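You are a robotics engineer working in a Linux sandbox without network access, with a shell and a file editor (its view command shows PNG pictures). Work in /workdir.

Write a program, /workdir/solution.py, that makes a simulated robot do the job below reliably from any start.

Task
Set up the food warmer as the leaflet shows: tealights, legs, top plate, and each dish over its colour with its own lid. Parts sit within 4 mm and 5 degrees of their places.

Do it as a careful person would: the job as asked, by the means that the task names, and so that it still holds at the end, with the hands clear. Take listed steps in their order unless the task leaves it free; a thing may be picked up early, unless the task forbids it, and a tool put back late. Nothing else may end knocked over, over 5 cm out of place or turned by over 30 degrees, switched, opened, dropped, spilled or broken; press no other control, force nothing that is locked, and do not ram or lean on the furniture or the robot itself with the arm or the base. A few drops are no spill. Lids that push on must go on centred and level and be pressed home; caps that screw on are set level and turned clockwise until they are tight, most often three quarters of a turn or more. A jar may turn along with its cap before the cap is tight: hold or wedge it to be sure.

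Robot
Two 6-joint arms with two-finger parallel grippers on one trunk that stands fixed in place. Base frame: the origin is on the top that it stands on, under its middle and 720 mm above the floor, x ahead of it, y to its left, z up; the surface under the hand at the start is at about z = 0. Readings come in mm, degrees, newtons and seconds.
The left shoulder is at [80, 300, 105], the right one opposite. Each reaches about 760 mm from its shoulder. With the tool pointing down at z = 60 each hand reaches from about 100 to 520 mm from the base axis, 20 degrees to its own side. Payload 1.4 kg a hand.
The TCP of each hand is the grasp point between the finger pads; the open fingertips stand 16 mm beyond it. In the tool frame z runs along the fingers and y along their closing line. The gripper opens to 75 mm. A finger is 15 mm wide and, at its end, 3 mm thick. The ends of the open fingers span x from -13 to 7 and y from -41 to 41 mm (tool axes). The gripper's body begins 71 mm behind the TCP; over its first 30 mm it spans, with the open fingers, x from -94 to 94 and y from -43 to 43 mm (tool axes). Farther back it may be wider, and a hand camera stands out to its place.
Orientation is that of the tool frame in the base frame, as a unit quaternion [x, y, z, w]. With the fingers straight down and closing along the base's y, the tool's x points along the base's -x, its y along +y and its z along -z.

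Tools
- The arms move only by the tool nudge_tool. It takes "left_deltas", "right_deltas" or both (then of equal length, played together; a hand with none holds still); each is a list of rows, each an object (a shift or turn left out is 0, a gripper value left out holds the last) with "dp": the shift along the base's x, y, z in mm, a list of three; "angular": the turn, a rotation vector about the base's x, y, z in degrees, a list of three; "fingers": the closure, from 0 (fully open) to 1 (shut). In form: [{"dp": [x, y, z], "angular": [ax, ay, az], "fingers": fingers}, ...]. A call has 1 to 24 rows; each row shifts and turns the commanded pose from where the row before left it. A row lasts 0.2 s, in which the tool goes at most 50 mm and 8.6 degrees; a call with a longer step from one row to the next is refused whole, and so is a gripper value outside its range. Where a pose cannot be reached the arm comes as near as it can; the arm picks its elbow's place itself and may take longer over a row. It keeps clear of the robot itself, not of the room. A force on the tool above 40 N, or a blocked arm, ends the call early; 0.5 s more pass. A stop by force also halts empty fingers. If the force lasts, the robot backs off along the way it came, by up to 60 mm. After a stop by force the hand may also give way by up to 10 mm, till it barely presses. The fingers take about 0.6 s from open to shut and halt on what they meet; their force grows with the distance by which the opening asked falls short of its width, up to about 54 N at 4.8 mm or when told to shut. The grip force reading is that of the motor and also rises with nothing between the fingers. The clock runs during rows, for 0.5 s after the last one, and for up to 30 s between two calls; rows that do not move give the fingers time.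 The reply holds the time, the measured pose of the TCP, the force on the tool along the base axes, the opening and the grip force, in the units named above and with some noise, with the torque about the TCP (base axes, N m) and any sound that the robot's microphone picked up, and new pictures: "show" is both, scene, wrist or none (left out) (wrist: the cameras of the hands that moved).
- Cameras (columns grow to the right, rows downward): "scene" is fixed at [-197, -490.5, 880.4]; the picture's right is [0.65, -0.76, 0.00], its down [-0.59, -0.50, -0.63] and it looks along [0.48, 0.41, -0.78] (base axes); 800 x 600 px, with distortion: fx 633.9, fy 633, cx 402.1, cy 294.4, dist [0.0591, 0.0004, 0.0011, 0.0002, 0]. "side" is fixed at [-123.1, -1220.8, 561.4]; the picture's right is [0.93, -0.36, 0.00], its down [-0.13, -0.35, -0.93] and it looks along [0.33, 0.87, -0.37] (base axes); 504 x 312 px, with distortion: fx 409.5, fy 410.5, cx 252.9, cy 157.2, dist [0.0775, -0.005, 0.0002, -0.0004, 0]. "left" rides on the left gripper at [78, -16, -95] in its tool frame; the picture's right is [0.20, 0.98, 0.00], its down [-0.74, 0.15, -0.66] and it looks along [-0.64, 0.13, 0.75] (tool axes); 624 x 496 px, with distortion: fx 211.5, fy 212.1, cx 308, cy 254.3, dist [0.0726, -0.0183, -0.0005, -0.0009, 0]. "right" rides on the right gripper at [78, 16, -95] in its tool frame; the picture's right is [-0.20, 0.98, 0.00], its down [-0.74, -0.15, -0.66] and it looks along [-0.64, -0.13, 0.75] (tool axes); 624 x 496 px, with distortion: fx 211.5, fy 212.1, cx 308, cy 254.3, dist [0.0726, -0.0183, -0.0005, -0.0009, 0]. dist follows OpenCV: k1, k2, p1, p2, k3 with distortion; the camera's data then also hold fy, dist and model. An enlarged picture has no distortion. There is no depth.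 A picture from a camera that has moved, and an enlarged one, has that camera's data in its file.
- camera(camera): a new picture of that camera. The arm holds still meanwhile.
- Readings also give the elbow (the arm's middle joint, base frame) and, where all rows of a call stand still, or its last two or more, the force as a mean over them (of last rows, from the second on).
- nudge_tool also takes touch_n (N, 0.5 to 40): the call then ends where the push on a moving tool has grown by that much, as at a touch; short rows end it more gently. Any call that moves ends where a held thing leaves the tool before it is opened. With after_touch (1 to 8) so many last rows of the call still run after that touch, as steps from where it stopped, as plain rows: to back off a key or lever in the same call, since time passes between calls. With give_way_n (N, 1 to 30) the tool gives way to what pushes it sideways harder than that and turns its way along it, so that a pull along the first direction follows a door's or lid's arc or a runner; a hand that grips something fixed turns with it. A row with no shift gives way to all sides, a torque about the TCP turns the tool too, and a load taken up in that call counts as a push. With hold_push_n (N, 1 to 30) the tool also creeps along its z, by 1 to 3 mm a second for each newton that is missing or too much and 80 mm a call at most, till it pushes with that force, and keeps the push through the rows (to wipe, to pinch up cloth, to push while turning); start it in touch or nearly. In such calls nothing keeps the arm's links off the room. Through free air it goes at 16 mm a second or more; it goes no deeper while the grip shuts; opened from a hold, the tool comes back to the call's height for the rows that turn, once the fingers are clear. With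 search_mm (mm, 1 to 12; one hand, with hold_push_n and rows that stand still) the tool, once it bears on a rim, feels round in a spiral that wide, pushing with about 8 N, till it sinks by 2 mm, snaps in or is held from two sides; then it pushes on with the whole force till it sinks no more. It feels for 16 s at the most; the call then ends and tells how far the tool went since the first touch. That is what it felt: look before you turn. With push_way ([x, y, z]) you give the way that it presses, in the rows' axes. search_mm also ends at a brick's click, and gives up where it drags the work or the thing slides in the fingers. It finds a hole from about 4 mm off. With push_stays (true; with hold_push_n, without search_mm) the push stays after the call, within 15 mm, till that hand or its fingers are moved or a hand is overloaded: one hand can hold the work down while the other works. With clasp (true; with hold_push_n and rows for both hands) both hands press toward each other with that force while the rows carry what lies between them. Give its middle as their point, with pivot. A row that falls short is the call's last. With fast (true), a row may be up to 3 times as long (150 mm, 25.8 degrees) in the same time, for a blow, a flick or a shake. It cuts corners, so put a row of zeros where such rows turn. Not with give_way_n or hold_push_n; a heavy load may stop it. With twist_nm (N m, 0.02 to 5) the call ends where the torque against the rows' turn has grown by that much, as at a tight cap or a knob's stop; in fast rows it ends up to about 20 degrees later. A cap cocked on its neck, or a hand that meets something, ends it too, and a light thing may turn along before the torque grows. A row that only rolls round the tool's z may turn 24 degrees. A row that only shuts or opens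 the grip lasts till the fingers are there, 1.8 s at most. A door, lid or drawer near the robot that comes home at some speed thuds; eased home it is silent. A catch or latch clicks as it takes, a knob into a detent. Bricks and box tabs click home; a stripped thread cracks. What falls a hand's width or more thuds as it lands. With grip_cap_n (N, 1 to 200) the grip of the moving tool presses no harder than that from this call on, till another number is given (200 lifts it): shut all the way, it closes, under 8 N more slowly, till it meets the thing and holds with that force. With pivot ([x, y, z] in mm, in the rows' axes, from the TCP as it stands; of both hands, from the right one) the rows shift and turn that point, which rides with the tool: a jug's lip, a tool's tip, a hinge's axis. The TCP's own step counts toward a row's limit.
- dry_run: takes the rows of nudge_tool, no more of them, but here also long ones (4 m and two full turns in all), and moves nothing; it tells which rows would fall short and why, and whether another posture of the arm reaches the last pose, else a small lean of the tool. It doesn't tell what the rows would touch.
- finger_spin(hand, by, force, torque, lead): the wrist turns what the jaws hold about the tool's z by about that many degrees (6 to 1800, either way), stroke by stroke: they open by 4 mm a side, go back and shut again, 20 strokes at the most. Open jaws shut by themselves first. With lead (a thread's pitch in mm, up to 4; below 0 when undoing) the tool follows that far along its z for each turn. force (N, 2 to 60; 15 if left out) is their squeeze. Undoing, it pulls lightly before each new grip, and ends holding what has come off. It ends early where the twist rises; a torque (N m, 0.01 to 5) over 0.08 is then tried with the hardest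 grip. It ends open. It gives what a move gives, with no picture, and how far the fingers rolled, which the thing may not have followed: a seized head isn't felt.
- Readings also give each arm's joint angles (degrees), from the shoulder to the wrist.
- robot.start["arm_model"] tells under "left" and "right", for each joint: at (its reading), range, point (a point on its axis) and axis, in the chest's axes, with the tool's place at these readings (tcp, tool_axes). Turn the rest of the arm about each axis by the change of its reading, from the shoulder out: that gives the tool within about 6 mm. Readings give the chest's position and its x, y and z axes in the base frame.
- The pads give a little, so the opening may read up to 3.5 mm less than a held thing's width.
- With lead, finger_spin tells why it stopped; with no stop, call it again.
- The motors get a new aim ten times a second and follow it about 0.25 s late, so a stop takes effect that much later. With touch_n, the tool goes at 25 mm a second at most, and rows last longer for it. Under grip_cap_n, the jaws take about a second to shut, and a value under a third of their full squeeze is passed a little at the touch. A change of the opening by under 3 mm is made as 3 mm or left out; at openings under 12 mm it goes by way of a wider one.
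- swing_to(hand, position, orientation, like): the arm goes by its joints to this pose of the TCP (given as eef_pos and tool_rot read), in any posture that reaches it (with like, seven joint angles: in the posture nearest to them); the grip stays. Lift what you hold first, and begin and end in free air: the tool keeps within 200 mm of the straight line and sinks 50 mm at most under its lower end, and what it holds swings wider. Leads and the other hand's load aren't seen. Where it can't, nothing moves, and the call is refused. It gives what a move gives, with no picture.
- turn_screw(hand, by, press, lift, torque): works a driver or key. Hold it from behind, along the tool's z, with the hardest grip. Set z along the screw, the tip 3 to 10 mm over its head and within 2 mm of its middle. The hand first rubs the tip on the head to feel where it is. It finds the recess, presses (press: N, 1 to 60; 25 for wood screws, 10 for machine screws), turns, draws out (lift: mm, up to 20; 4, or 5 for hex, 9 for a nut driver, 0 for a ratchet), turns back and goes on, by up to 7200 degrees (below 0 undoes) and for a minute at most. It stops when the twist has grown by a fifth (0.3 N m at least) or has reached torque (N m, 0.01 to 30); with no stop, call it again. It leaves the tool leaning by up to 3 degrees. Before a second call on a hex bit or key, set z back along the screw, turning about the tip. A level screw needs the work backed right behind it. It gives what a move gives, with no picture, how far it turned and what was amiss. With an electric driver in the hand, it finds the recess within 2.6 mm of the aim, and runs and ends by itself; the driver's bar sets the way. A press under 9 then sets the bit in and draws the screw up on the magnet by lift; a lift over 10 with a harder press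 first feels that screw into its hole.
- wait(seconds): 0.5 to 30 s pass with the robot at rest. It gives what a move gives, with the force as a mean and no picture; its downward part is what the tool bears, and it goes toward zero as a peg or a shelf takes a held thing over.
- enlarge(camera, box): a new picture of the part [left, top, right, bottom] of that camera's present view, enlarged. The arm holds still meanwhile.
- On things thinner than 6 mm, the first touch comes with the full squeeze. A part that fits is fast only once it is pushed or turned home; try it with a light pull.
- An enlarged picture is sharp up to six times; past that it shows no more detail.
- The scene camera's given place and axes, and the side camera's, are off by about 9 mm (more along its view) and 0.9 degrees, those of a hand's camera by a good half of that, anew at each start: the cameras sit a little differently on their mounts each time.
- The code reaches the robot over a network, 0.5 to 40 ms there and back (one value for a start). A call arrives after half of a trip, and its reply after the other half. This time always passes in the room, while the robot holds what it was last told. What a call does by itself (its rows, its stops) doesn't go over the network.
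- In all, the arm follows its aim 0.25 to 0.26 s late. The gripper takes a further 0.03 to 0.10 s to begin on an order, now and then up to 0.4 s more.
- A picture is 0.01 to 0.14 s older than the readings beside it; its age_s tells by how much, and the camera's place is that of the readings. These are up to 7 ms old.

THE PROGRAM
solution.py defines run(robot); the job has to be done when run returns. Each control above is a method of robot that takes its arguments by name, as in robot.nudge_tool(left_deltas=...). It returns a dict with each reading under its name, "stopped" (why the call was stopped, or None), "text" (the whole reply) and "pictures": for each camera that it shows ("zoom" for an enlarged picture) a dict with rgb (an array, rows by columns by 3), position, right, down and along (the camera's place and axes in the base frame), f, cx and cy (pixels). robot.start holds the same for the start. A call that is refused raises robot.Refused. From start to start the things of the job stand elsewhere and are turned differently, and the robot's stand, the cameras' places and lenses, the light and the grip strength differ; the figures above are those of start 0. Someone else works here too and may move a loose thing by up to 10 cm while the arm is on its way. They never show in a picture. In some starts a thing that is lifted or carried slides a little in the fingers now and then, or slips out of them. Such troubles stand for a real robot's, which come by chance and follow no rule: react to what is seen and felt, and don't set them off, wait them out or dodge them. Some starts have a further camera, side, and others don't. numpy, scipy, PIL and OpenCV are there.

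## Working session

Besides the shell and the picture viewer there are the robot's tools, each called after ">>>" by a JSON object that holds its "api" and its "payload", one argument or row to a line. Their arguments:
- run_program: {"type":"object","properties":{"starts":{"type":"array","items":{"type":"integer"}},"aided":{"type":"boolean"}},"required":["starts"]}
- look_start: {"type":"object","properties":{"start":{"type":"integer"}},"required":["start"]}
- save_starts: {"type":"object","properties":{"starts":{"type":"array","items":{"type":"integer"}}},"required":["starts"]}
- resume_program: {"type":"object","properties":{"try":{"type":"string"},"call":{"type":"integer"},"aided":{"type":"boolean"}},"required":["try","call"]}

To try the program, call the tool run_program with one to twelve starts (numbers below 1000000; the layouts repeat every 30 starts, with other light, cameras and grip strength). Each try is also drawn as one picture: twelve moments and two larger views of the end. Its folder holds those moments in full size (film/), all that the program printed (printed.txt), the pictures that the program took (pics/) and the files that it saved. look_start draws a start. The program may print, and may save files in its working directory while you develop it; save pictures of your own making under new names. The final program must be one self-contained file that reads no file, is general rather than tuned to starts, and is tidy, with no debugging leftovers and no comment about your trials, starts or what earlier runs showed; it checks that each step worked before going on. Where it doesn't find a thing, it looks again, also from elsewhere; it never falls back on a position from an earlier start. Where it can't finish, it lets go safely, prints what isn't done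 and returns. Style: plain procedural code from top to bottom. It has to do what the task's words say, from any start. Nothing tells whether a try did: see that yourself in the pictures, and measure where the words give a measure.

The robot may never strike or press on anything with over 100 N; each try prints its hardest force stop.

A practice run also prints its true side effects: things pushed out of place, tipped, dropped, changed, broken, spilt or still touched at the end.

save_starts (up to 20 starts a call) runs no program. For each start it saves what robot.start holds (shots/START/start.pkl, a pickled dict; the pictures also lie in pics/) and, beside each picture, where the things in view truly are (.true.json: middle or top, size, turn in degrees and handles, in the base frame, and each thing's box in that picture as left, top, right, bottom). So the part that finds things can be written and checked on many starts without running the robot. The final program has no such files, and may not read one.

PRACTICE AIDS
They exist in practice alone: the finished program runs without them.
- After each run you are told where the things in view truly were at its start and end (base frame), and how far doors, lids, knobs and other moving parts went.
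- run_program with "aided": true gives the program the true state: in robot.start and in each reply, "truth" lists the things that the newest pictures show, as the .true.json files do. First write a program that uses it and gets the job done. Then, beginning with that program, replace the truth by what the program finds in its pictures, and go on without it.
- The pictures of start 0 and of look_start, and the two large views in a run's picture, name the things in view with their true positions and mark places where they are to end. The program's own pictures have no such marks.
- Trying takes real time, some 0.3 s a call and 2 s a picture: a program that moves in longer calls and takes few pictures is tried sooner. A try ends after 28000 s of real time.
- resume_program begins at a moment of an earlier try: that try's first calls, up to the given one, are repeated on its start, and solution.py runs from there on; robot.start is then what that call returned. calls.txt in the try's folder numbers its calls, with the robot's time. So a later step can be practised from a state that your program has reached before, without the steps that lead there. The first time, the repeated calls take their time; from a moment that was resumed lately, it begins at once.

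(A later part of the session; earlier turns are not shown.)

```bash
cd /workdir; cat src/1_models.py src/2_vision.py
```

```text
"""Sets up the food warmer: tealights, legs, top plate, dishes, lids.

The outlines of the known parts are fitted to the hand cameras' pictures. That tells where the parts are and
where the hands truly are, and the difference from the motors' readings is learnt on the way. Lengths are in mm,
angles in degrees, and a pose is a 4 x 4 matrix in the base frame.
"""
from itertools import product

import cv2
import numpy as np
from numpy.linalg import inv, norm
from scipy.linalg import block_diag
from scipy.spatial import Delaunay
from scipy.spatial.transform import Rotation

SIDES = ("left", "right")
COLOURS = ("red", "yellow", "green")


# ---------------------------------------------------------------------------------------------------- poses

def pose(position=(0, 0, 0), rotation=np.eye(3)):
    T = np.zeros(np.broadcast_shapes(np.shape(position)[:-1], np.shape(rotation)[:-2]) + (4, 4))
    T[..., :3, :3], T[..., :3, 3], T[..., 3, 3] = rotation, position, 1
    return T


def turn(degrees):
    degrees = np.asarray(degrees, float)
    return Rotation.from_rotvec(degrees.reshape(-1, 3), degrees=True).as_matrix().reshape(degrees.shape + (3,))


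def upright(x, y, z, yaw=0.0):
    return pose((x, y, z), turn((0, 0, yaw)))


def yaw_of(T):
    return np.degrees(np.arctan2(T[1, 0], T[0, 0]))


def levelled(T):
    return upright(*T[:3, 3], yaw_of(T))


def tilt_of(T):
    return np.degrees(np.arccos(np.clip(T[2, 2], -1, 1)))


def apply(T, points):
    if T.ndim > 2:
        return np.asarray(points, float) @ T[..., :3, :3].swapaxes(-1, -2) + T[..., None, :3, 3]
    return np.asarray(points, float) @ T[:3, :3].T + T[:3, 3]


def shifted(T, step):
    """T moved by step[:3] and turned about its own origin by step[3:], both in base axes."""
    step = np.asarray(step, float)
    return pose(T[..., :3, 3] + step[..., :3], turn(step[..., 3:]) @ T[..., :3, :3])


def raised(T, height):
    return pose(np.multiply.outer(height, (0, 0, 1))) @ T


def spun(angles):
    return pose(rotation=turn(np.multiply.outer(angles, (0, 0, 1))))


def gap(goal, T):
    """The step that takes T to goal."""
    rotation = Rotation.from_matrix(goal[:3, :3] @ T[:3, :3].T)
    return np.r_[goal[:3, 3] - T[:3, 3], rotation.as_rotvec(degrees=True)]


# ---------------------------------------------------------------------------------------------------- meshes

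# For each paint its usual colour, and how far its brightness and its two colour balances stray from that.
PAINTS = {
    "table": ((160, 146, 136), (0.25, 0.08, 0.10)), "wood": ((155, 119, 77), (0.22, 0.07, 0.11)),
    "black": ((47, 41, 37), (0.28, 0.12, 0.16)), "steel": ((127, 111, 92), (0.20, 0.07, 0.09)),
    "walnut": ((78, 46, 25), (0.22, 0.14, 0.22)), "brass": ((125, 84, 22), (0.25, 0.14, 0.35)),
    "wax": ((190, 170, 143), (0.17, 0.07, 0.11)), "glaze": ((132, 119, 102), (0.30, 0.10, 0.16)),
    "red": ((145, 47, 36), (0.28, 0.42, 0.20)), "yellow": ((180, 130, 30), (0.25, 0.12, 0.45)),
    "green": ((56, 95, 45), (0.28, 0.28, 0.25)), "finger": ((52, 47, 44), (0.28, 0.12, 0.16)),
    "foil": ((110, 88, 62), (1, 1, 1)), "unknown": ((128, 128, 128), (1, 1, 1)),
}
PAINT_ID = {name: i for i, name in enumerate(PAINTS)}
UNSURE = [PAINT_ID["foil"], PAINT_ID["unknown"]]
GLOSSY = [PAINT_ID["black"], PAINT_ID["walnut"], PAINT_ID["steel"]]


def circle(radius, z, centre=(0, 0), n=36):
    angles = np.arange(n) * 2 * np.pi / n
    radius *= 1 + (np.pi / n) ** 2 / 3
    return np.c_[centre[0] + radius * np.cos(angles), centre[1] + radius * np.sin(angles), np.full(n, z)]


def rectangle(x0, x1, y0, y1, z):
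    return np.array([(x0, y0, z), (x1, y0, z), (x1, y1, z), (x0, y1, z)], float)


def loft(rings, paints):
    """A skin over anticlockwise rings of points, listed from the bottom up, as points, faces and their paints."""
    n = len(rings[0])
    faces, face_paints = [], []
    for level in range(len(rings) - 1):
        for i in range(n):
            a, b = level * n + i, level * n + (i + 1) % n
            faces += [(a, b, b + n), (a, b + n, a + n)]
            face_paints += [PAINT_ID[paints if isinstance(paints, str) else paints[level]]] * 2
    return np.vstack(rings), np.array(faces), np.array(face_paints)


def lathe(profile, paints, centre=(0, 0), n=36):
    return loft([circle(radius, z, centre, n) for radius, z in profile], paints)


def solid(rings, paint):
    bottom, top = (np.tile(rings[i].mean(axis=0), (len(rings[i]), 1)) for i in (0, -1))
    return loft([bottom] + rings + [top], paint)


def box(x0, x1, y0, y1, z0, z1, paint):
    return solid([rectangle(x0, x1, y0, y1, z) for z in (z0, z1)], paint)


def sheet(border, holes, paint):
    """A flat piece with round holes."""
    points = np.vstack([border] + holes)
    faces = Delaunay(points[:, :2]).simplices
    ring_of = np.concatenate([np.full(len(ring), i) for i, ring in enumerate([border] + holes)])[faces]
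    faces = faces[(ring_of.min(axis=1) == 0) | (ring_of.min(axis=1) != ring_of.max(axis=1))]
    return points, faces, np.full(len(faces), PAINT_ID[paint])


def mesh(*pieces):
    """Joins pieces into one shape that knows its edges and the faces beside each."""
    offsets = np.cumsum([0] + [len(piece[0]) for piece in pieces])
    points, merged = np.unique(np.vstack([piece[0] for piece in pieces]).round(4) + 0.0, axis=0, return_inverse=True)
    faces = merged.ravel()[np.vstack([piece[1] + offset for piece, offset in zip(pieces, offsets)])]
    normals = np.cross(points[faces[:, 1]] - points[faces[:, 0]], points[faces[:, 2]] - points[faces[:, 0]])
    real = norm(normals, axis=1) > 1e-6
    beside = {}
    for i, face in enumerate(faces[real]):
        for k in range(3):
            beside.setdefault(tuple(sorted((face[k], face[k - 1]))), []).append(i)
    middle = (points.min(axis=0) + points.max(axis=0)) / 2
    return {"points": points, "faces": faces[real], "normals": normals[real],
            "paints": np.concatenate([piece[2] for piece in pieces])[real],
            "edges": np.array(list(beside)), "beside": np.array([(pair[0], pair[-1]) for pair in beside.values()]),
            "middle": middle, "radius": norm(points - middle, axis=1).max()}


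# ---------------------------------------------------------------------------------------------------- the kit
# A part's own frame has its origin under its middle. Board, base and plate are long along y, a leg along x.

BOARD_TOP = 8.0
BOARD_HALF = (165, 460)
BASE_TOP = 14.0
BAYS = (98, 0, -98)
SLOTS = (158, -158)
MARK_X = -50
LEG_HEIGHT = 75.0
PLATE_THICKNESS = 4.0
PLATE_RAILS = 12.0
HANDLES = (172, -172)
HANDLE_HEIGHT = 35.0
DISH_UNDER_RIM = 34.0
DISH_HEIGHT = 38.0
LID_SKIRT = 8.0
LEAFLET_LEAN = 24.0


def shape_of(kind, colour=None):
    """The mesh of a part. For the base, colour lists the marks of its bays."""
    if kind == "board":
        return mesh(box(-164.7, 164.7, -459.6, 459.6, -BOARD_TOP, 0, "wood"))
    if kind == "base":
        marks = [sheet(rectangle(MARK_X - 5, MARK_X + 5, y - 25, y + 25, BASE_TOP + 0.3), [], paint)
                 for y, paint in zip(BAYS, colour or ())]
        slots = [box(-50, 50, y - 11.5, y + 11.5, BASE_TOP, 26, "black") for y in SLOTS]
        return mesh(box(-59.5, 59.5, -179.6, 179.6, 0, BASE_TOP, "black"), *marks, *slots)
    if kind == "plate":
        top = PLATE_THICKNESS + 0.2
        holes = [circle(39, top, (0, y)) for y in BAYS]
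        holes += [circle(4.4, top, (x, y), 8) for x in (-36, 36) for y in SLOTS]
        handles = [box(x0, x1, y - 4.5, y + 4.5, z0, z1, "unknown") for y in HANDLES
                   for x0, x1, z0, z1 in ((-33, 33, 30, 40), (-33, -24, 4, 29), (24, 33, 4, 29))]
        return mesh(sheet(rectangle(-56, 56, -180, 180, top), holes, "steel"), *handles)
    if kind == "dish":
        profile = [(0, 0), (32.5, 0), (37.5, 34), (45.9, 34), (45.9, 38), (34.8, 38.3), (30, 3), (0, 3)]
        return mesh(lathe(profile, ["foil", "foil", colour, colour, colour, "glaze", "glaze"]))
    if kind == "lid":
        profile = [(0, 0), (32, 0), (33, 8), (41.8, 8), (41.8, 10.4), (24, 16), (5, 19), (5, 30), (10.5, 32.5),
                   (10.5, 39.5), (7, 42), (0, 42)]
        return mesh(lathe(profile, [colour] * 6 + ["foil"] + ["black"] * 4, n=32))
    if kind == "tealight":
        return mesh(lathe([(0, 0), (19, 0), (18.5, 16.5), (0, 16.5)], ["foil", "foil", "wax"], n=24))
    pins = [lathe([(3.3, LEG_HEIGHT), (3.3, 87.5), (1.5, 89.6), (0, 89.6)], "brass", (x, 0), 8) for x in (-36, 36)]
    return mesh(box(-45, 45, -7, 7, 0, LEG_HEIGHT + 0.2, "walnut"), *pins)


# The room that a part takes, as upright blocks: x, y, half length, half width, rounding, bottom, top.
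# The first block of the board, the base and the plate is a floor that the fingertips may come down to.
BLOCKS = {
    "board": [(0, 0, 2000, 2000, 0, -60, PLATE_RAILS)],
    "base": [(0, 0, 60, 180, 0, 0, BASE_TOP)] + [(0, y, 50, 12, 0, 0, 26) for y in SLOTS],
    "plate": [(0, 0, 56, 180, 0, 0, PLATE_THICKNESS)] + [(0, y, 33, 5, 0, 0, 40) for y in HANDLES],
    "dish": [(0, 0, 0, 0, 46, 0, DISH_HEIGHT)],
    "lid": [(0, 0, 0, 0, 42, 0, 17), (0, 0, 0, 0, 11, 0, 42)],
    "tealight": [(0, 0, 0, 0, 19, 0, 20)],
    "leg": [(0, 0, 45, 7, 0, 0, LEG_HEIGHT)] + [(x, 0, 0, 0, 5, 0, 90) for x in (-36, 36)],
}
FLOORS = ("board", "base", "plate")
ROUND = ("dish", "lid", "tealight")

# Where a part's own paint should (weight > 0) and shouldn't show: weight, height, a rectangle (x, y, half length,
# half width) and the band of distances from that rectangle's border.
TEMPLATES = {
    "board": [(1, 0, (0, 0, *BOARD_HALF), (-30, 0)), (-2.5, 0, (0, 0, *BOARD_HALF), (8, 90))],
    "base": [(1, 14, (0, 0, 60, 180), (-60, -3)), (-1, 14, (0, 0, 60, 180), (6, 22))],
    "plate": [(1, 4, (0, 0, 56, 180), (-15, -2)), (-0.55, 4, (0, 0, 56, 180), (3, 15))]
             + [(-0.15, 4, (0, y, 0, 0), (0, 35)) for y in BAYS],
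    "dish": [(1, 38, (0, 0, 0, 0), (36, 45)), (-0.7, 38, (0, 0, 0, 0), (0, 31)), (-0.3, 38, (0, 0, 0, 0), (50, 58))],
    "lid": [(1, 12, (0, 0, 0, 0), (20, 40)), (-1, 12, (0, 0, 0, 0), (46, 54))],
    "tealight": [(1, 16, (0, 0, 0, 0), (0, 16)), (-1, 16, (0, 0, 0, 0), (22, 28))],
    "leg": [(1 / 3, z, (0, 0, 42, 4), (-5, 1)) for z in (20, 45, 72)] + [(-0.4, 95, (0, 0, 25, 4), (-5, 1))]
           + [(-0.3, 72, (x, 0, 0, 0), (0, 5)) for x in (-55, 55)],
}
OWN_PAINT = {"board": "wood", "base": "black", "plate": "steel", "tealight": "wax", "leg": "walnut"}

# A finger's cross sections in the tool frame: z, from x, to x, and from y, to y beyond its pad.
FINGER = [(-58, -45, 5.5, 3.6, 27.3), (-45, -42, 5.7, 2.8, 21.8), (-25, -40, 6, 1.6, 12.9),
          (-6, -24, 5, 0.1, 6.8), (10, -11.8, 6, 0, 3.7), (16, -5.2, 5.7, 0, 2.5)]
FINGERTIP = 16.0
FULL_OPENING = 75.0


def gripper_shape(opening):
    fingers = [solid([rectangle(x0, x1, *sorted((way * (opening / 2 + y0), way * (opening / 2 + y1))), z)
                      for z, x0, x1, y0, y1 in FINGER], "finger") for way in (1, -1)]
    return mesh(*fingers, box(-100, 12, -68, 68, -150, -54, "unknown"))


def distance_to_rectangle(x, y, half_x, half_y):
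    x, y = np.abs(x) - half_x, np.abs(y) - half_y
    return np.hypot(np.maximum(x, 0), np.maximum(y, 0)) + np.minimum(np.maximum(x, y), 0)


# ---------------------------------------------------------------------------------------------------- pictures

def tones(rgb):
    """Brightness and two colour balances, on a scale on which exposure and colour cast only add a constant."""
    logs = np.log(np.asarray(rgb, np.float32) + 12)
    return logs @ np.array([[0.2, 1.2, 0.0], [0.2, -1.2, 1.2], [0.2, 0.0, -1.2]], np.float32)


TONES = tones([colour for colour, _ in PAINTS.values()])
SPREADS = np.array([spread for _, spread in PAINTS.values()])
SHADOW = 0.3


def camera_of(picture):
    axes = np.array([picture["right"], picture["down"], picture["along"]]).T
    return pose(picture["position"], Rotation.from_matrix(axes).as_matrix())


def lens_of(picture):
    K = np.array([[picture["f"], 0, picture["cx"]], [0, picture.get("fy", picture["f"]), picture["cy"]], [0, 0, 1]])
    return K, np.array(picture.get("dist", np.zeros(5)), float)


def project(lens, points):
    """Pixels of points in the camera's frame; those far outside the view become -1000."""
    K, (k1, k2, p1, p2, _) = lens
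    z = np.maximum(points[..., 2], 1e-3)
    x, y = points[..., 0] / z, points[..., 1] / z
    rr = x * x + y * y
    radial = 1 + k1 * rr + k2 * rr * rr
    u = K[0, 0] * (x * radial + 2 * p1 * x * y + p2 * (rr + 2 * x * x)) + K[0, 2]
    v = K[1, 1] * (y * radial + p1 * (rr + 2 * y * y) + 2 * p2 * x * y) + K[1, 2]
    return np.where((rr < 3.2)[..., None], np.stack([u, v], axis=-1), -1000.0)


def rays_of(lens, pixels):
    flat = cv2.undistortPoints(np.asarray(pixels, float).reshape(-1, 1, 2), *lens).reshape(-1, 2)
    return np.c_[flat, np.ones(len(flat))]


def sample(image, pixels):
    pixels = pixels.astype(np.float32)
    return cv2.remap(image, pixels[..., 0], pixels[..., 1], cv2.INTER_LINEAR)


def likeness(view, paint, shadow=0):
    """How much each pixel looks like the paint of that number, from 0 to 1. It may be darker by the shadow."""
    off = view["tones"] - view["cast"] - TONES[paint]
    off[..., 0] -= np.clip(off[..., 0], -shadow, 0)
    return (1 / (1 + (np.sum((off / SPREADS[paint]) ** 2, axis=-1) / 3) ** 3)).astype(np.float32)


def colour_cast(views):
    """What a camera adds to all tones, judged by the board's wood, the commonest colour of its sort."""
    off = np.vstack([view["tones"][:240:4, ::4].reshape(-1, 3) for view in views]) - TONES[PAINT_ID["wood"]]
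    middle = np.zeros(3)
    for width in (2.0, 1.5, 1.0, 1.0, 1.0):
        middle = np.median(off[norm((off - middle) / (0.3, 0.1, 0.14), axis=1) < width], axis=0)
    return middle


def trace(scene, rays):
    """For each ray the depth, the index in the scene and the paint of the first face that it meets."""
    depth = np.full(len(rays), 1e5)
    owner = np.full(len(rays), -1)
    paint = np.full(len(rays), PAINT_ID["table"])
    unit = rays / norm(rays, axis=1, keepdims=True)
    for index, (shape, T) in enumerate(scene):
        near = np.flatnonzero(norm(np.cross(unit, apply(T, shape["middle"])), axis=1) < shape["radius"])
        corners = apply(T, shape["points"])[shape["faces"]]
        front = np.flatnonzero(np.linalg.det(corners) < -1e-3)
        if len(near) and len(front):
            weights = rays[near].astype(np.float32) @ inv(corners[front]).astype(np.float32).transpose(2, 1, 0)
            closeness = np.where(weights.min(axis=0) >= -1e-9, weights.sum(axis=0), 0)
            reach = 1 / np.maximum(closeness.max(axis=1), 1e-6)
            first = reach < depth[near]
            depth[near[first]], owner[near[first]] = reach[first], index
            paint[near[first]] = shape["paints"][front[closeness.argmax(axis=1)[first]]]
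    return depth, owner, paint


def outline(shape, T, focal, spacing=6):
    """Points along the silhouette and the paint borders of a shape at T, their directions and their weights."""
< truncated lines 333-396 >
...ize)[:, None], axis=2)
        contrast = np.maximum(contrast, (along - 0.4 * across) / np.maximum(size, 0.2))
    off_tone = tone[:, :-8] - TONES[edges["inner"]][:, None]
    off_tone[..., 0] -= np.clip(off_tone[..., 0], -SHADOW, 0)
    off_tone = norm(off_tone / SPREADS[edges["inner"]][:, None], axis=2)
    score = contrast / (1 + (off_tone / 3) ** 4)
    peak = (score[:, 1:-1] >= score[:, :-2]) & (score[:, 1:-1] >= score[:, 2:])
    peak &= np.abs(steps[5:-5]) <= reach[:, None] + 0.5
    nearness = np.exp(-0.5 * (steps[5:-5] / (reach[:, None] + 1)) ** 2)
    best = np.argmax(np.where(peak, np.minimum(score[:, 1:-1], 0.8) * nearness, -1), axis=1)
    rows = np.arange(len(best))
    window = colours[rows[:, None], best[:, None] + np.arange(11)]
    jump = window[:, -2:].mean(axis=1) - window[:, :2].mean(axis=1)
    slope = np.einsum("nsc,nc->ns", np.diff(window, axis=1), jump)
    slope = np.maximum(slope - 0.25 * slope.max(axis=1, keepdims=True), 0) + 1e-9
    offset = steps[best + 5] + slope @ (np.arange(10) - 4.5) * 0.5 / slope.sum(axis=1)
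    return offset, np.clip((score[rows, best + 1] - 0.15) / 0.3, 0, 1) * peak[rows, best]


def edge_rates(view, edges, camera, pivots):
    """Pixels that each edge moves along its normal for each mm and degree of a step about its pivot."""
    moves = [project(view["lens"], edges["points"] + 0.01 * axis) - edges["pixels"] for axis in np.eye(3)]
    rates = np.sum(np.array(moves) * edges["normals"], axis=2).T / 0.01 @ camera[:3, :3].T
    return np.c_[rates, np.radians(np.cross(apply(camera, edges["points"]) - pivots, rates))]


def fit(views, doubt, things, reaches):
    """Fits the hands' poses in the views and the things' poses to the pictures.

    doubt is the covariance of the views' poses, and each thing has its own. Returns the poses of the views and
    then the things, their covariance, and for each thing how much of its outline should show and which share of
    that does.
    """
    first = [view.get("expected", view["tool"]) for view in views] + [thing["T"] for thing in things]
    poses = [view["tool"] for view in views] + first[len(views):]
    prior = block_diag(doubt, *[thing["doubt"] for thing in things])
    prior_weight = information = inv(prior)
    shown, support = np.zeros(len(things)), np.zeros(len(things))
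    for widest in reaches:
        found = []
        for v, view in enumerate(views):
            camera = poses[v] @ view["mount"]
            scene = [(thing["shape"], inv(camera) @ T) for thing, T in zip(things, poses[len(views):])]
            edges = expected_edges(view, scene + view["in_front"], len(things))
            if edges is not None:
                rates = np.zeros((len(edges["index"]), len(poses), 6))
                column = len(views) + edges["index"]
                rates[:, v] = -edge_rates(view, edges, camera, poses[v][:3, 3])
                rates[np.arange(len(column)), column] = edge_rates(view, edges, camera, np.array(poses)[column, :3, 3])
                rates = rates.reshape(len(column), -1)
                reach = np.minimum(widest, 2 + 2.5 * np.sqrt(np.sum(rates @ prior * rates, axis=1)))
                found.append((rates, *match_edges(view, edges, reach), reach, edges["weight"], edges["index"]))
        if not found:
            break
        rates, offset, clarity, reach, weight, index = (np.concatenate(column) for column in zip(*found))
        pull = prior_weight @ np.concatenate([gap(a, b) for a, b in zip(first, poses)])
        step = np.zeros(len(prior))
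        for shrink in 0.9 * 0.75 ** np.arange(6):
            scale = np.maximum(reach * shrink, 0.9)
            trust = weight * clarity / (1 + ((offset - rates @ step) / scale) ** 2) ** 2 / np.minimum(scale, 2) ** 2
            information = prior_weight + rates.T @ (rates * trust[:, None])
            step = np.linalg.solve(information, pull + rates.T @ (trust * offset))
        poses = [shifted(T, part) for T, part in zip(poses, step.reshape(-1, 6))]
        matched = (clarity > 0.3) & (np.abs(offset - rates @ step) < 1.3)
        shown = np.bincount(index, weight, len(things))
        support = np.bincount(index, weight * matched, len(things)) / np.maximum(shown, 1e-6)
    return poses, inv(information), shown, support


# ---------------------------------------------------------------------------------------------------- finding things

CELL = 3.0
GROUND = np.stack(np.meshgrid(np.arange(0, 720, CELL), np.arange(-690, 690, CELL), indexing="ij"), axis=-1)

# How far a pose may be off: x, y, z in mm, then the turns about x, y, z in degrees.
FIXED = (0.01,) * 6
SETTLED = (0.3, 0.3, 0.05, 0.02, 0.02, 0.1)
NEAR = (1.5, 1.5, 0.05, 0.02, 0.02, 1)
ROUGH = (8, 8, 0.05, 0.02, 0.02, 5)
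ANYWHERE = (40, 40, 0.05, 0.02, 0.02, 10)
RELEASED = (1, 1, 0.7, 1.5, 1.5, 1.5)
ASKEW = (3, 3, 2.5, 3, 3, 3)
TUMBLED = (8, 8, 8, 10, 10, 10)
# The same for a thing between the fingers, about the grasp point and in the tool's axes.
GRIPPED = (1, 1, 0.7, 1.5, 1.5, 1.5)
SUNK = (1.5, 1, 2, 1.5, 2.5, 1.5)
SLID = (3, 1, 3, 2.5, 5, 3)
SWUNG = (7, 1.5, 7, 5, 15, 6)
# And for the plate that hangs by one handle, about that handle and in the plate's axes.
HANGING = (5, 2, 3, 7, 4, 4)


def doubt_for(kind, slack):
    """A round thing's turn doesn't show, and a long thing is seldom far off in angle."""
    scale = (1, 1, 1, 1, 1, 0.001) if kind in ROUND else (1, 1, 1, 0.4, 1, 0.4) if kind in FLOORS else 1
    return np.diag(np.maximum(np.multiply(slack, scale), 0.01) ** 2)


def doubt_in_hand(tool, T, slack):
    """The doubt about the pose T of a thing that may have shifted and swung between the fingers."""
    rates = block_diag(tool[:3, :3], tool[:3, :3])
    rates[:3, 3:] = np.radians(np.cross(tool[:3, :3].T, T[:3, 3] - tool[:3, 3])).T
    return rates * np.square(slack) @ rates.T


def new_thing(name, kind, colour=None):
    return {"name": name, "kind": kind, "colour": colour, "shape": shape_of(kind, colour), "T": None,
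            "seen": False, "placed": False, "failed_grips": [], "alarms": 0}


def foot_of(thing, T):
    """The height of the thing's lowest point if it is at T."""
    return apply(T, thing["shape"]["points"])[:, 2].min()


def own_paint(thing):
    return PAINT_ID[OWN_PAINT.get(thing["kind"], thing["colour"])]


def ground_map(views, likenesses, z):
    """The likeness that the views give to each cell of the level plane at z. The nearest ones count most."""
    total, weights = np.full(GROUND.shape[:2], 0.007), np.full(GROUND.shape[:2], 0.05)
    for view, like in zip(views, likenesses):
        points = apply(inv(view["tool"] @ view["mount"]), np.dstack([GROUND, np.full(GROUND.shape[:2], z)]))
        pixels = project(view["lens"], points)
        weight = sample(view["free"], pixels) * (300 / np.maximum(norm(points, axis=-1), 150)) ** 4
        total += weight * sample(like, pixels)
        weights += weight
    return (total / weights).astype(np.float32)


def guesses(views, thing, floor):
    """Poses at which the pictures' colours speak for such a thing standing on a floor that high, best first."""
    kind, template = thing["kind"], TEMPLATES[thing["kind"]]
    likenesses = [likeness(view, own_paint(thing)) for view in views]
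    maps = {z: ground_map(views, likenesses, floor + z) for z in {entry[1] for entry in template}}
    yaws = [0] if kind in ROUND else range(-30, 31, 2) if kind == "board" else range(-90, 90, 5)
    half = int((thing["shape"]["radius"] + max(entry[3][1] for entry in template)) / CELL) + 2
    x, y = np.mgrid[-half:half + 1, -half:half + 1] * CELL
    scores = np.zeros((len(yaws),) + GROUND.shape[:2], np.float32)
    for score, yaw in zip(scores, np.radians(yaws)):
        u, v = x * np.cos(yaw) + y * np.sin(yaw), y * np.cos(yaw) - x * np.sin(yaw)
        for weight, z, (mid_x, mid_y, half_x, half_y), (near, far) in template:
            distance = distance_to_rectangle(u - mid_x, v - mid_y, half_x, half_y)
            band = ((distance >= near) & (distance <= far)).astype(np.float32)
            score += weight / band.sum() * cv2.filter2D(maps[z], -1, band, borderType=cv2.BORDER_CONSTANT)
    best = scores.max(axis=0)
    peaks = np.argwhere((best == cv2.dilate(best, np.ones((9, 9)))) & (best > min(0.2, best.max() / 2)))
    peaks = sorted(map(tuple, peaks), key=lambda peak: -best[peak])
    return [upright(*GROUND[peak], floor, yaws[scores[(slice(None),) + peak].argmax()]) for peak in peaks]


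def behind(view, things):
    """The view, with these things hiding whatever lies behind them."""
    to_camera = inv(view["tool"] @ view["mount"])
    return dict(view, in_front=view["in_front"] + [(thing["shape"], to_camera @ thing["T"]) for thing in things])


def refit(views, thing, others, T, doubt):
    """Fits one thing alone, from T on, with the cameras and the other things held still: its support and pose."""
    steady = [dict(behind(view, others), expected=view["tool"]) for view in views]
    reaches = (24, 16) * int(doubt[2, 2] > 20) + (12, 8, 5, 3, 2)
    poses, _, shown, support = fit(steady, np.eye(6 * len(views)) * 0.002, [dict(thing, T=T, doubt=doubt)], reaches)
    return support[0] if shown[0] > 5 else 0, poses[-1]


def near_board(things, places):
    """Which places lie on the board or on the table around it, short of the leaflet."""
    near = np.ones(np.shape(places)[:-1], bool)
    for T in [thing["T"] for thing in things if thing["kind"] == "board"]:
        u, v = np.moveaxis((places - T[:2, 3]) @ T[:2, :2], -1, 0)
        near &= (distance_to_rectangle(u, v, *BOARD_HALF) < 120) & (u < BOARD_HALF[0] + 25)
    return near


def find(views, thing, others, floor):
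    """Looks all over the views for the thing standing on a floor that high: its support and pose."""
    tries = [(0, None)]
    for T in guesses(views, thing, floor):
        taken = any(other["kind"] == thing["kind"] and other["colour"] == thing["colour"] and
                    norm(other["T"][:2, 3] - T[:2, 3]) < 28 for other in others)
        if near_board(others, T[:2, 3]) and not taken and len(tries) < 4 and tries[-1][0] < 0.7:
            tries.append(refit(views, thing, others, T, doubt_for(thing["kind"], ROUGH)))
    return max(tries, key=lambda entry: entry[0])


def unexplained(view, paint, others):
    """For each pixel how much more it is like that paint than like what should show there, and the depth of that."""
    height, width = view["free"].shape
    grid = np.dstack(np.meshgrid(np.arange(1.5, width + 2, 4), np.arange(1.5, height + 2, 4)))
    camera, rays = view["tool"] @ view["mount"], rays_of(view["lens"], grid)
    depth, _, paints = trace(behind(view, others)["in_front"], rays)
    ways = rays @ camera[:3, :3].T
    near = near_board(others, camera[:2, 3] + ways[:, :2] * camera[2, 3] / np.maximum(-ways[:, 2:], 1e-3))
    depth, paints, near = (layer.reshape(grid.shape[:2]).repeat(4, axis=0).repeat(4, axis=1)[:height, :width]
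                           for layer in (depth, paints, near))
    evidence = likeness(view, paint) - np.maximum(likeness(view, paints, 1.6 * SHADOW), 0.3)
    evidence = cv2.GaussianBlur(evidence.clip(-0.2, near), (0, 0), 1.2) * view["free"]
    return np.dstack([evidence, cv2.dilate(depth, np.ones((9, 9)))]).astype(np.float32)


def coverage(views, evidence, skin, poses):
    """For each pose, how well the points of a part's skin that would show fall on pixels that speak for it."""
    total = 0
    for view, layers in zip(views, evidence):
        local = inv(view["tool"] @ view["mount"]) @ poses
        points = apply(local, skin[0])
        distance = norm(points, axis=-1)
        facing = np.sum(points * (points - apply(local, skin[0] + skin[1])), axis=-1) / distance / (distance + 200)
        speaks, depth = np.moveaxis(sample(layers, project(view["lens"], points)), -1, 0)
        total = total + np.sum(speaks * np.maximum(facing, 0) * (points[..., 2] < depth + 3), axis=1)
    return total


def wild_guesses(views, thing, others):
    """Poses at which the pictures' colours speak for such a thing lying in any way, found by hill climbing."""
    shape, paint = thing["shape"], own_paint(thing)
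    chance = np.random.default_rng(0)
    area = np.cumsum(norm(shape["normals"], axis=1) * (shape["paints"] == paint))
    faces = np.searchsorted(area, (np.arange(80) + 0.5) / 80 * area[-1])
    points = np.einsum("nk,nkc->nc", chance.dirichlet((1, 1, 1), 80), shape["points"][shape["faces"][faces]])
    middle = points.mean(axis=0)
    skin = points - middle, shape["normals"][faces] / norm(shape["normals"][faces], axis=1, keepdims=True)
    evidence = [unexplained(view, paint, others) for view in views]
    heights = np.arange(15, 140, 15)
    maps = np.array([cv2.GaussianBlur(ground_map(views, [layers[..., 0].clip(0) for layers in evidence], z), (0, 0),
                                      shape["radius"] / 3 / CELL) for z in heights])
    best = maps.max(axis=0) * near_board(others, GROUND)
    peaks = np.argwhere((best == cv2.dilate(best, np.ones((13, 13)))) & (best >= best.max() / 3))
    peaks = peaks[np.argsort(-best[tuple(peaks.T)])[:6]].repeat(80, axis=0)
    levels = heights[maps[:, peaks[:, 0], peaks[:, 1]].argmax(axis=0)]
    poses = pose(np.c_[GROUND[tuple(peaks.T)], levels], Rotation.random(len(peaks), chance).as_matrix())
    for count, stride in zip(np.geomspace(240, 12, 24).astype(int), np.geomspace(1, 0.07, 24)):
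        steps = chance.normal(size=(480 // len(poses) + 2, len(poses), 6)) * stride * (12, 12, 12, 25, 25, 25)
        steps[0] = 0
        trials = shifted(poses, steps)
        scores = coverage(views, evidence, skin, trials.reshape(-1, 4, 4)).reshape(steps.shape[:2])
        kept = np.argsort(-scores.max(axis=0))[:count]
        poses = trials[scores.argmax(axis=0)[kept], kept]
    distinct = []
    for T in poses:
        if all(norm(T[:3, 3] - other[:3, 3]) > 15 or abs(T[:3, 2] @ other[:3, 2]) < 0.9 for other in distinct):
            distinct.append(T)
    either_way_up = [T @ pose(rotation=turn((flip, 0, 0))) @ pose(-middle) for T in distinct[:3] for flip in (0, 180)]
    return [T for T in either_way_up if tilt_of(T) < 130]


def read_marks(views, base):
    """Turns the base's frame so that its marks lie at -x, and notes their colours bay by bay."""
    height = base["T"][2, 3] + BASE_TOP
    maps = {colour: ground_map(views, [likeness(view, PAINT_ID[colour]) for view in views], height)
            for colour in COLOURS}
    for T in (base["T"], base["T"] @ upright(0, 0, 0, 180)):
        marks = []
        for y in BAYS:
            points = apply(T, [(MARK_X + dx, y + dy, 0) for dx in (-2, 0, 2) for dy in range(-18, 19, 4)])
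            cells = (points[None, :, :2] - GROUND[0, 0])[..., ::-1] / CELL
            marks += [colour for colour in COLOURS if sample(maps[colour], cells).mean() > 0.3]
        if sorted(marks) == sorted(COLOURS):
            base.update(T=T, colour=marks, shape=shape_of("base", marks))
            return True
    return False
```

```bash
cd /workdir; sed -n 80,150p src/2_vision.py; cat src/3_arms.py
```

```text
def outline(shape, T, focal, spacing=6):
    """Points along the silhouette and the paint borders of a shape at T, their directions and their weights."""
    sight, size = inv(T)[:3, 3] - shape["points"][shape["faces"]].mean(axis=1), norm(shape["normals"], axis=1)
    slant = np.sum(shape["normals"] * sight, axis=1) / size / norm(sight, axis=1)
    facing = slant > 0
    wall = np.abs(shape["normals"][:, 2]) < 0.1 * size
    mirroring = np.isin(shape["paints"], GLOSSY) & (size > 600) & (slant < np.where(wall, 0.5, 0.22))
    sure = facing & ~np.isin(shape["paints"], UNSURE) & ~mirroring
    a, b = shape["beside"].T
    border = (a == b) | (facing[a] != facing[b]) | (shape["paints"][a] != shape["paints"][b])
    ends = shape["points"][shape["edges"][border & (sure[a] | sure[b])]]
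    start, along = ends[:, 0], ends[:, 1] - ends[:, 0]
    length = norm(along, axis=1)
    shares = length * focal / np.maximum(norm(apply(T, start + along / 2), axis=1), 60) / spacing
    counts = np.minimum(np.ceil(shares), 120).astype(int)
    edge = np.repeat(np.arange(len(ends)), counts)
    fraction = (np.arange(len(edge)) - np.repeat(np.cumsum(counts) - counts, counts) + 0.5) / counts[edge]
    return (start[edge] + along[edge] * fraction[:, None], along[edge] / length[edge, None],
            np.minimum(shares / counts, 1)[edge])


def expected_edges(view, scene, count):
    """The edges of the scene's first so many shapes that should show, with the paints on their two sides."""
    height, width = view["rgb"].shape[:2]
    table = []
    for index, (shape, T) in enumerate(scene[:count]):
        local, direction, weight = outline(shape, T, view["lens"][0][0, 0])
        table.append(np.c_[np.full(len(local), index), weight, apply(T, local), apply(T, local + 0.2 * direction)])
    table = np.vstack(table)
    pixels = project(view["lens"], table[:, 2:5])
    tangents = project(view["lens"], table[:, 5:8]) - pixels
    inside = np.all((pixels > 6) & (pixels < (width - 7, height - 7)), axis=1) & (norm(tangents, axis=1) > 1e-6)
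    if not inside.any():
        return None
    table, pixels, tangents = table[inside], pixels[inside], tangents[inside]
    index, depth = table[:, 0].astype(int), table[:, 4]
    normals = tangents[:, ::-1] * (1, -1) / norm(tangents, axis=1, keepdims=True)
    probes = pixels + np.array([-3.0, -0.6, 0.6, 3.0])[:, None, None] * normals
    reach, owner, paint = (a.reshape(4, -1) for a in trace(scene, rays_of(view["lens"], probes)))
    own = (owner[1:3] == index) & (np.abs(reach[1:3] - depth) < 4 + 0.03 * depth)
    clean = own.any(axis=0) & (reach[1:3].min(axis=0) > 0.97 * depth - 4)
    clean &= (paint[0] == paint[1]) & (paint[2] == paint[3]) & ~(paint == PAINT_ID["unknown"]).any(axis=0)
    clean &= norm(TONES[paint[1]] - TONES[paint[2]], axis=1) > 0.15
    flip = ~own[0] | np.isin(paint[1], UNSURE)
    edges = {"index": index, "weight": table[:, 1], "points": table[:, 2:5], "pixels": pixels,
             "normals": np.where(flip[:, None], -normals, normals),
             "inner": np.where(flip, paint[2], paint[1]), "outer": np.where(flip, paint[1], paint[2])}
    return {key: value[clean] for key, value in edges.items()} if clean.any() else None


def match_edges(view, edges, reach):
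    """How far along its normal (pixels, up to its reach) the picture shows each expected edge, and how clearly."""
    widest = np.ceil(reach.max()) + 3
    steps = np.arange(-widest, widest + 0.1, 0.5)
    normals = edges["normals"][:, None]
    line = edges["pixels"][:, None] + steps[:, None] * normals
    colours = sum(sample(view["rgb"], line + side * normals[..., ::-1] * (1, -1)) for side in (-1.2, 0, 1.2)) / 3
    tone = tones(colours) - view["cast"]
    change = tone[:, 8:] - tone[:, :-8]
    contrast = norm(change, axis=2) / 0.5 * (edges["inner"] == PAINT_ID["finger"])[:, None]
    for shade in (0, SHADOW):
        expected = TONES[edges["outer"]] - TONES[edges["inner"]]
        expected[edges["inner"] == PAINT_ID["wax"], 0] += shade
        size = norm(expected, axis=1, keepdims=True)
        along = np.einsum("nsc,nc->ns", change, expected / size)
        across = norm(change - along[..., None] * (expected / size)[:, None], axis=2)
        contrast = np.maximum(contrast, (along - 0.4 * across) / np.maximum(size, 0.2))
    off_tone = tone[:, :-8] - TONES[edges["inner"]][:, None]
    off_tone[..., 0] -= np.clip(off_tone[..., 0], -SHADOW, 0)
# ---------------------------------------------------------------------------------------------------- arms

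def read_tool(reply, side):
    return pose(reply[side + "_eef_pos"], Rotation.from_quat(reply[side + "_tool_rot"]).as_matrix())


def new_arm(start, side):
    """An arm's measures from the robot's own model, and what will be learnt about its errors."""
    model = start["arm_model"][side]
    points = np.array(model["point"])[[0, 1, 3, 4, 5, 6]] + start["chest position"]
    axes = np.array(model["axis"])[[0, 1, 3, 4, 5, 6]]
    tool = pose(np.add(model["tcp"], start["chest position"]), np.array(model["tool_axes"]).T)
    wrist = points[5] + axes[5] * np.dot(points[4] - points[5], axes[5])
    forearm = points[3] - points[2]
    read = read_tool(start, side)
    mount = inv(read) @ camera_of(start["pictures"][side])
    return {"side": side, "foot": points[0, :2], "shoulder": (norm(points[1, :2] - points[0, :2]), points[1, 2]),
            "upper": norm(points[2] - points[1]), "fore": norm(forearm), "drop": norm(points[3] - wrist),
            "wrist": apply(inv(tool), wrist), "pitch_limit": model["range"][4][1], "roll_limit": model["range"][6][1],
            "pitch_zero": model["at"][4] - np.degrees(np.arcsin(forearm[2] / norm(forearm)) + np.arcsin(tool[2, 0])),
            "read_mount": mount, "mount": mount, "cast": np.zeros(3),
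            "errors": np.zeros(15), "error_doubt": np.diag(np.square(OFFSETS + DRIFT)),
            "read": read, "aim": read, "last_look": read, "opening": start[side + "_opening"],
            "held": None, "in_hand": None, "span": None, "outward": 1 if side == "left" else -1}


# An arm's errors: an offset at each joint and a steady shift, then the drift of the hand that these leave unexplained.
OFFSETS = (1.0, 0.7, 0.8, 3.0, 2.5, 2.5, 8, 8, 5)
DRIFT = (0.9, 0.9, 1.1, 0.3, 0.3, 0.25)


def posture(arm, T):
    """For tool poses: how the tool moves with each of the arm's errors, and how many degrees are to spare."""
    tcp, z = T[..., :3, 3], T[..., :3, 2]
    wrist = tcp + T[..., :3, :3] @ arm["wrist"]
    out = wrist - (*arm["foot"], 0)
    out[..., 2] = 0
    out /= norm(out, axis=-1, keepdims=True)
    up = np.broadcast_to((0, 0, 1.0), out.shape)
    across = np.cross(up, out)
    nod = np.cross(z, across)
    nod /= norm(nod, axis=-1, keepdims=True)
    shoulder = (*arm["foot"], arm["shoulder"][1]) + arm["shoulder"][0] * out
    knuckle = wrist + arm["drop"] * np.cross(nod, across)
    span = norm(knuckle - shoulder, axis=-1)
    rise = np.arctan2((knuckle - shoulder)[..., 2], np.sum((knuckle - shoulder) * out, axis=-1))
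    a, b = arm["upper"], arm["fore"]
    upper_rise = rise + np.arccos(np.clip((a * a + span * span - b * b) / (2 * a * span), -1, 1))
    fore_rise = rise - np.arccos(np.clip((b * b + span * span - a * a) / (2 * b * span), -1, 1))
    elbow = shoulder + a * (np.cos(upper_rise)[..., None] * out + np.sin(upper_rise)[..., None] * up)
    pitch = arm["pitch_zero"] + np.degrees(fore_rise - np.arcsin(nod[..., 2]))
    roll = np.degrees(np.arccos(np.clip(-np.sum(T[..., :3, 0] * nod, axis=-1), -1, 1)))
    bend = np.degrees(upper_rise - fore_rise)
    spare = np.minimum.reduce([arm["pitch_limit"] - pitch, arm["roll_limit"] - roll, (bend - 22) / 2, (145 - bend) / 2])
    joints = [(up, shoulder - arm["shoulder"][0] * out), (across, shoulder), (across, elbow), (across, knuckle),
              (nod, wrist), (z, wrist)]
    rates = np.stack([np.concatenate([np.radians(np.cross(axis, tcp - point)), axis], axis=-1)
                      for axis, point in joints], axis=-1)
    steady = np.broadcast_to(np.c_[np.eye(6)[:, :3], np.eye(6)], rates.shape[:-1] + (9,))
    return np.concatenate([rates, steady], axis=-1), spare


def true_pose(arm, read):
    return shifted(read, posture(arm, read)[0] @ arm["errors"])


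def reading_for(arm, T):
    """What the motors read when the tool truly is at T."""
    read = T
    for _ in range(3):
        read = shifted(T, -posture(arm, read)[0] @ arm["errors"])
    return read


def tool_of(arm):
    return true_pose(arm, arm["read"])


def spare_at(arm, T):
    return posture(arm, reading_for(arm, T))[1]


def forget_drift(arm):
    """What the last look told of the hand's drift holds the less, the farther the hand has moved since."""
    step = gap(arm["read"], arm["last_look"])
    keep = np.r_[np.ones(9), np.full(6, 0.9 * np.exp(-norm(step[:3]) / 200 - norm(step[3:]) / 60))]
    arm["errors"] = arm["errors"] * keep
    arm["error_doubt"] = arm["error_doubt"] * np.outer(keep, keep) + np.diag((1 - keep ** 2) * np.r_[[0] * 9, DRIFT] ** 2)
    arm["last_look"] = arm["read"]


def view_of(arm, picture):
    """A hand camera's picture, with the pose of the hand as far as it is known and the gripper in front."""
    read = camera_of(picture) @ inv(arm["read_mount"])
    rgb = picture["rgb"].astype(np.float32)
    gripper = gripper_shape(arm["opening"])
    free = np.ones(rgb.shape[:2], np.float32)
    for face in project(lens_of(picture), apply(inv(arm["mount"]), gripper["points"]))[gripper["faces"]]:
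        if face.min() > -500:
            cv2.fillConvexPoly(free, face.round().astype(np.int32), 0)
    free[int(0.78 * len(free)):] = 0
    return {"arm": arm, "rgb": rgb, "tones": tones(cv2.blur(rgb, (2, 2), anchor=(0, 0))), "lens": lens_of(picture),
            "cast": arm["cast"], "read": read, "tool": true_pose(arm, read), "mount": arm["mount"],
            "in_front": [(gripper, inv(arm["mount"]))], "free": cv2.erode(free, np.ones((7, 7)))}


def calibrate_mount(arm, pictures):
    """Finds how the camera truly sits on the hand, from where it shows the open fingers. Tells whether they fit."""
    views = [dict(view_of(arm, picture), tool=np.eye(4), in_front=[]) for picture in pictures]
    fingers, doubt = {"shape": gripper_shape(arm["opening"])}, np.diag([25] * 3 + [0.09] * 3)
    tries = [refit(views, fingers, [], pose(shift), doubt) for shift in product((-9, 0, 9), repeat=3)]
    support, T = refit(views, fingers, [], max(tries, key=lambda entry: entry[0])[1], doubt)
    arm["mount"] = inv(T) @ arm["mount"]
    return support > 0.7


def locate(arms, views, things, reaches):
    """Fits the views and the things, and learns from it how the arms' readings err. Returns what fit tells."""
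    rates = np.zeros((len(views), 6, len(arms), 15))
    for i, view in enumerate(views):
        view["expected"] = true_pose(view["arm"], view["read"])
        rates[i, :, SIDES.index(view["arm"]["side"])] = posture(view["arm"], view["read"])[0]
    rates = rates.reshape(6 * len(views), -1)
    error_doubt = block_diag(*[arms[side]["error_doubt"] for side in SIDES])
    own = np.tile(DRIFT, len(views)) * (0.7 if len(views) > 2 else 0.15)
    doubt = rates @ error_doubt @ rates.T + np.diag(own ** 2)
    poses, after, shown, support = fit(views, doubt, things, reaches)
    gain = error_doubt @ rates.T @ inv(doubt)
    lesson = gain @ np.concatenate([gap(T, view["read"]) - gap(view["expected"], view["read"])
                                    for T, view in zip(poses, views)])
    error_doubt -= gain @ (doubt - after[:len(doubt), :len(doubt)]) @ gain.T
    for i, side in enumerate(SIDES):
        arms[side]["errors"] = arms[side]["errors"] + lesson[15 * i:15 * i + 15]
        arms[side]["error_doubt"] = error_doubt[15 * i:15 * i + 15, 15 * i:15 * i + 15]
    for view, T in zip(views, poses):
        view["tool"] = view["expected"] = T
    return poses[len(views):], shown, support
```

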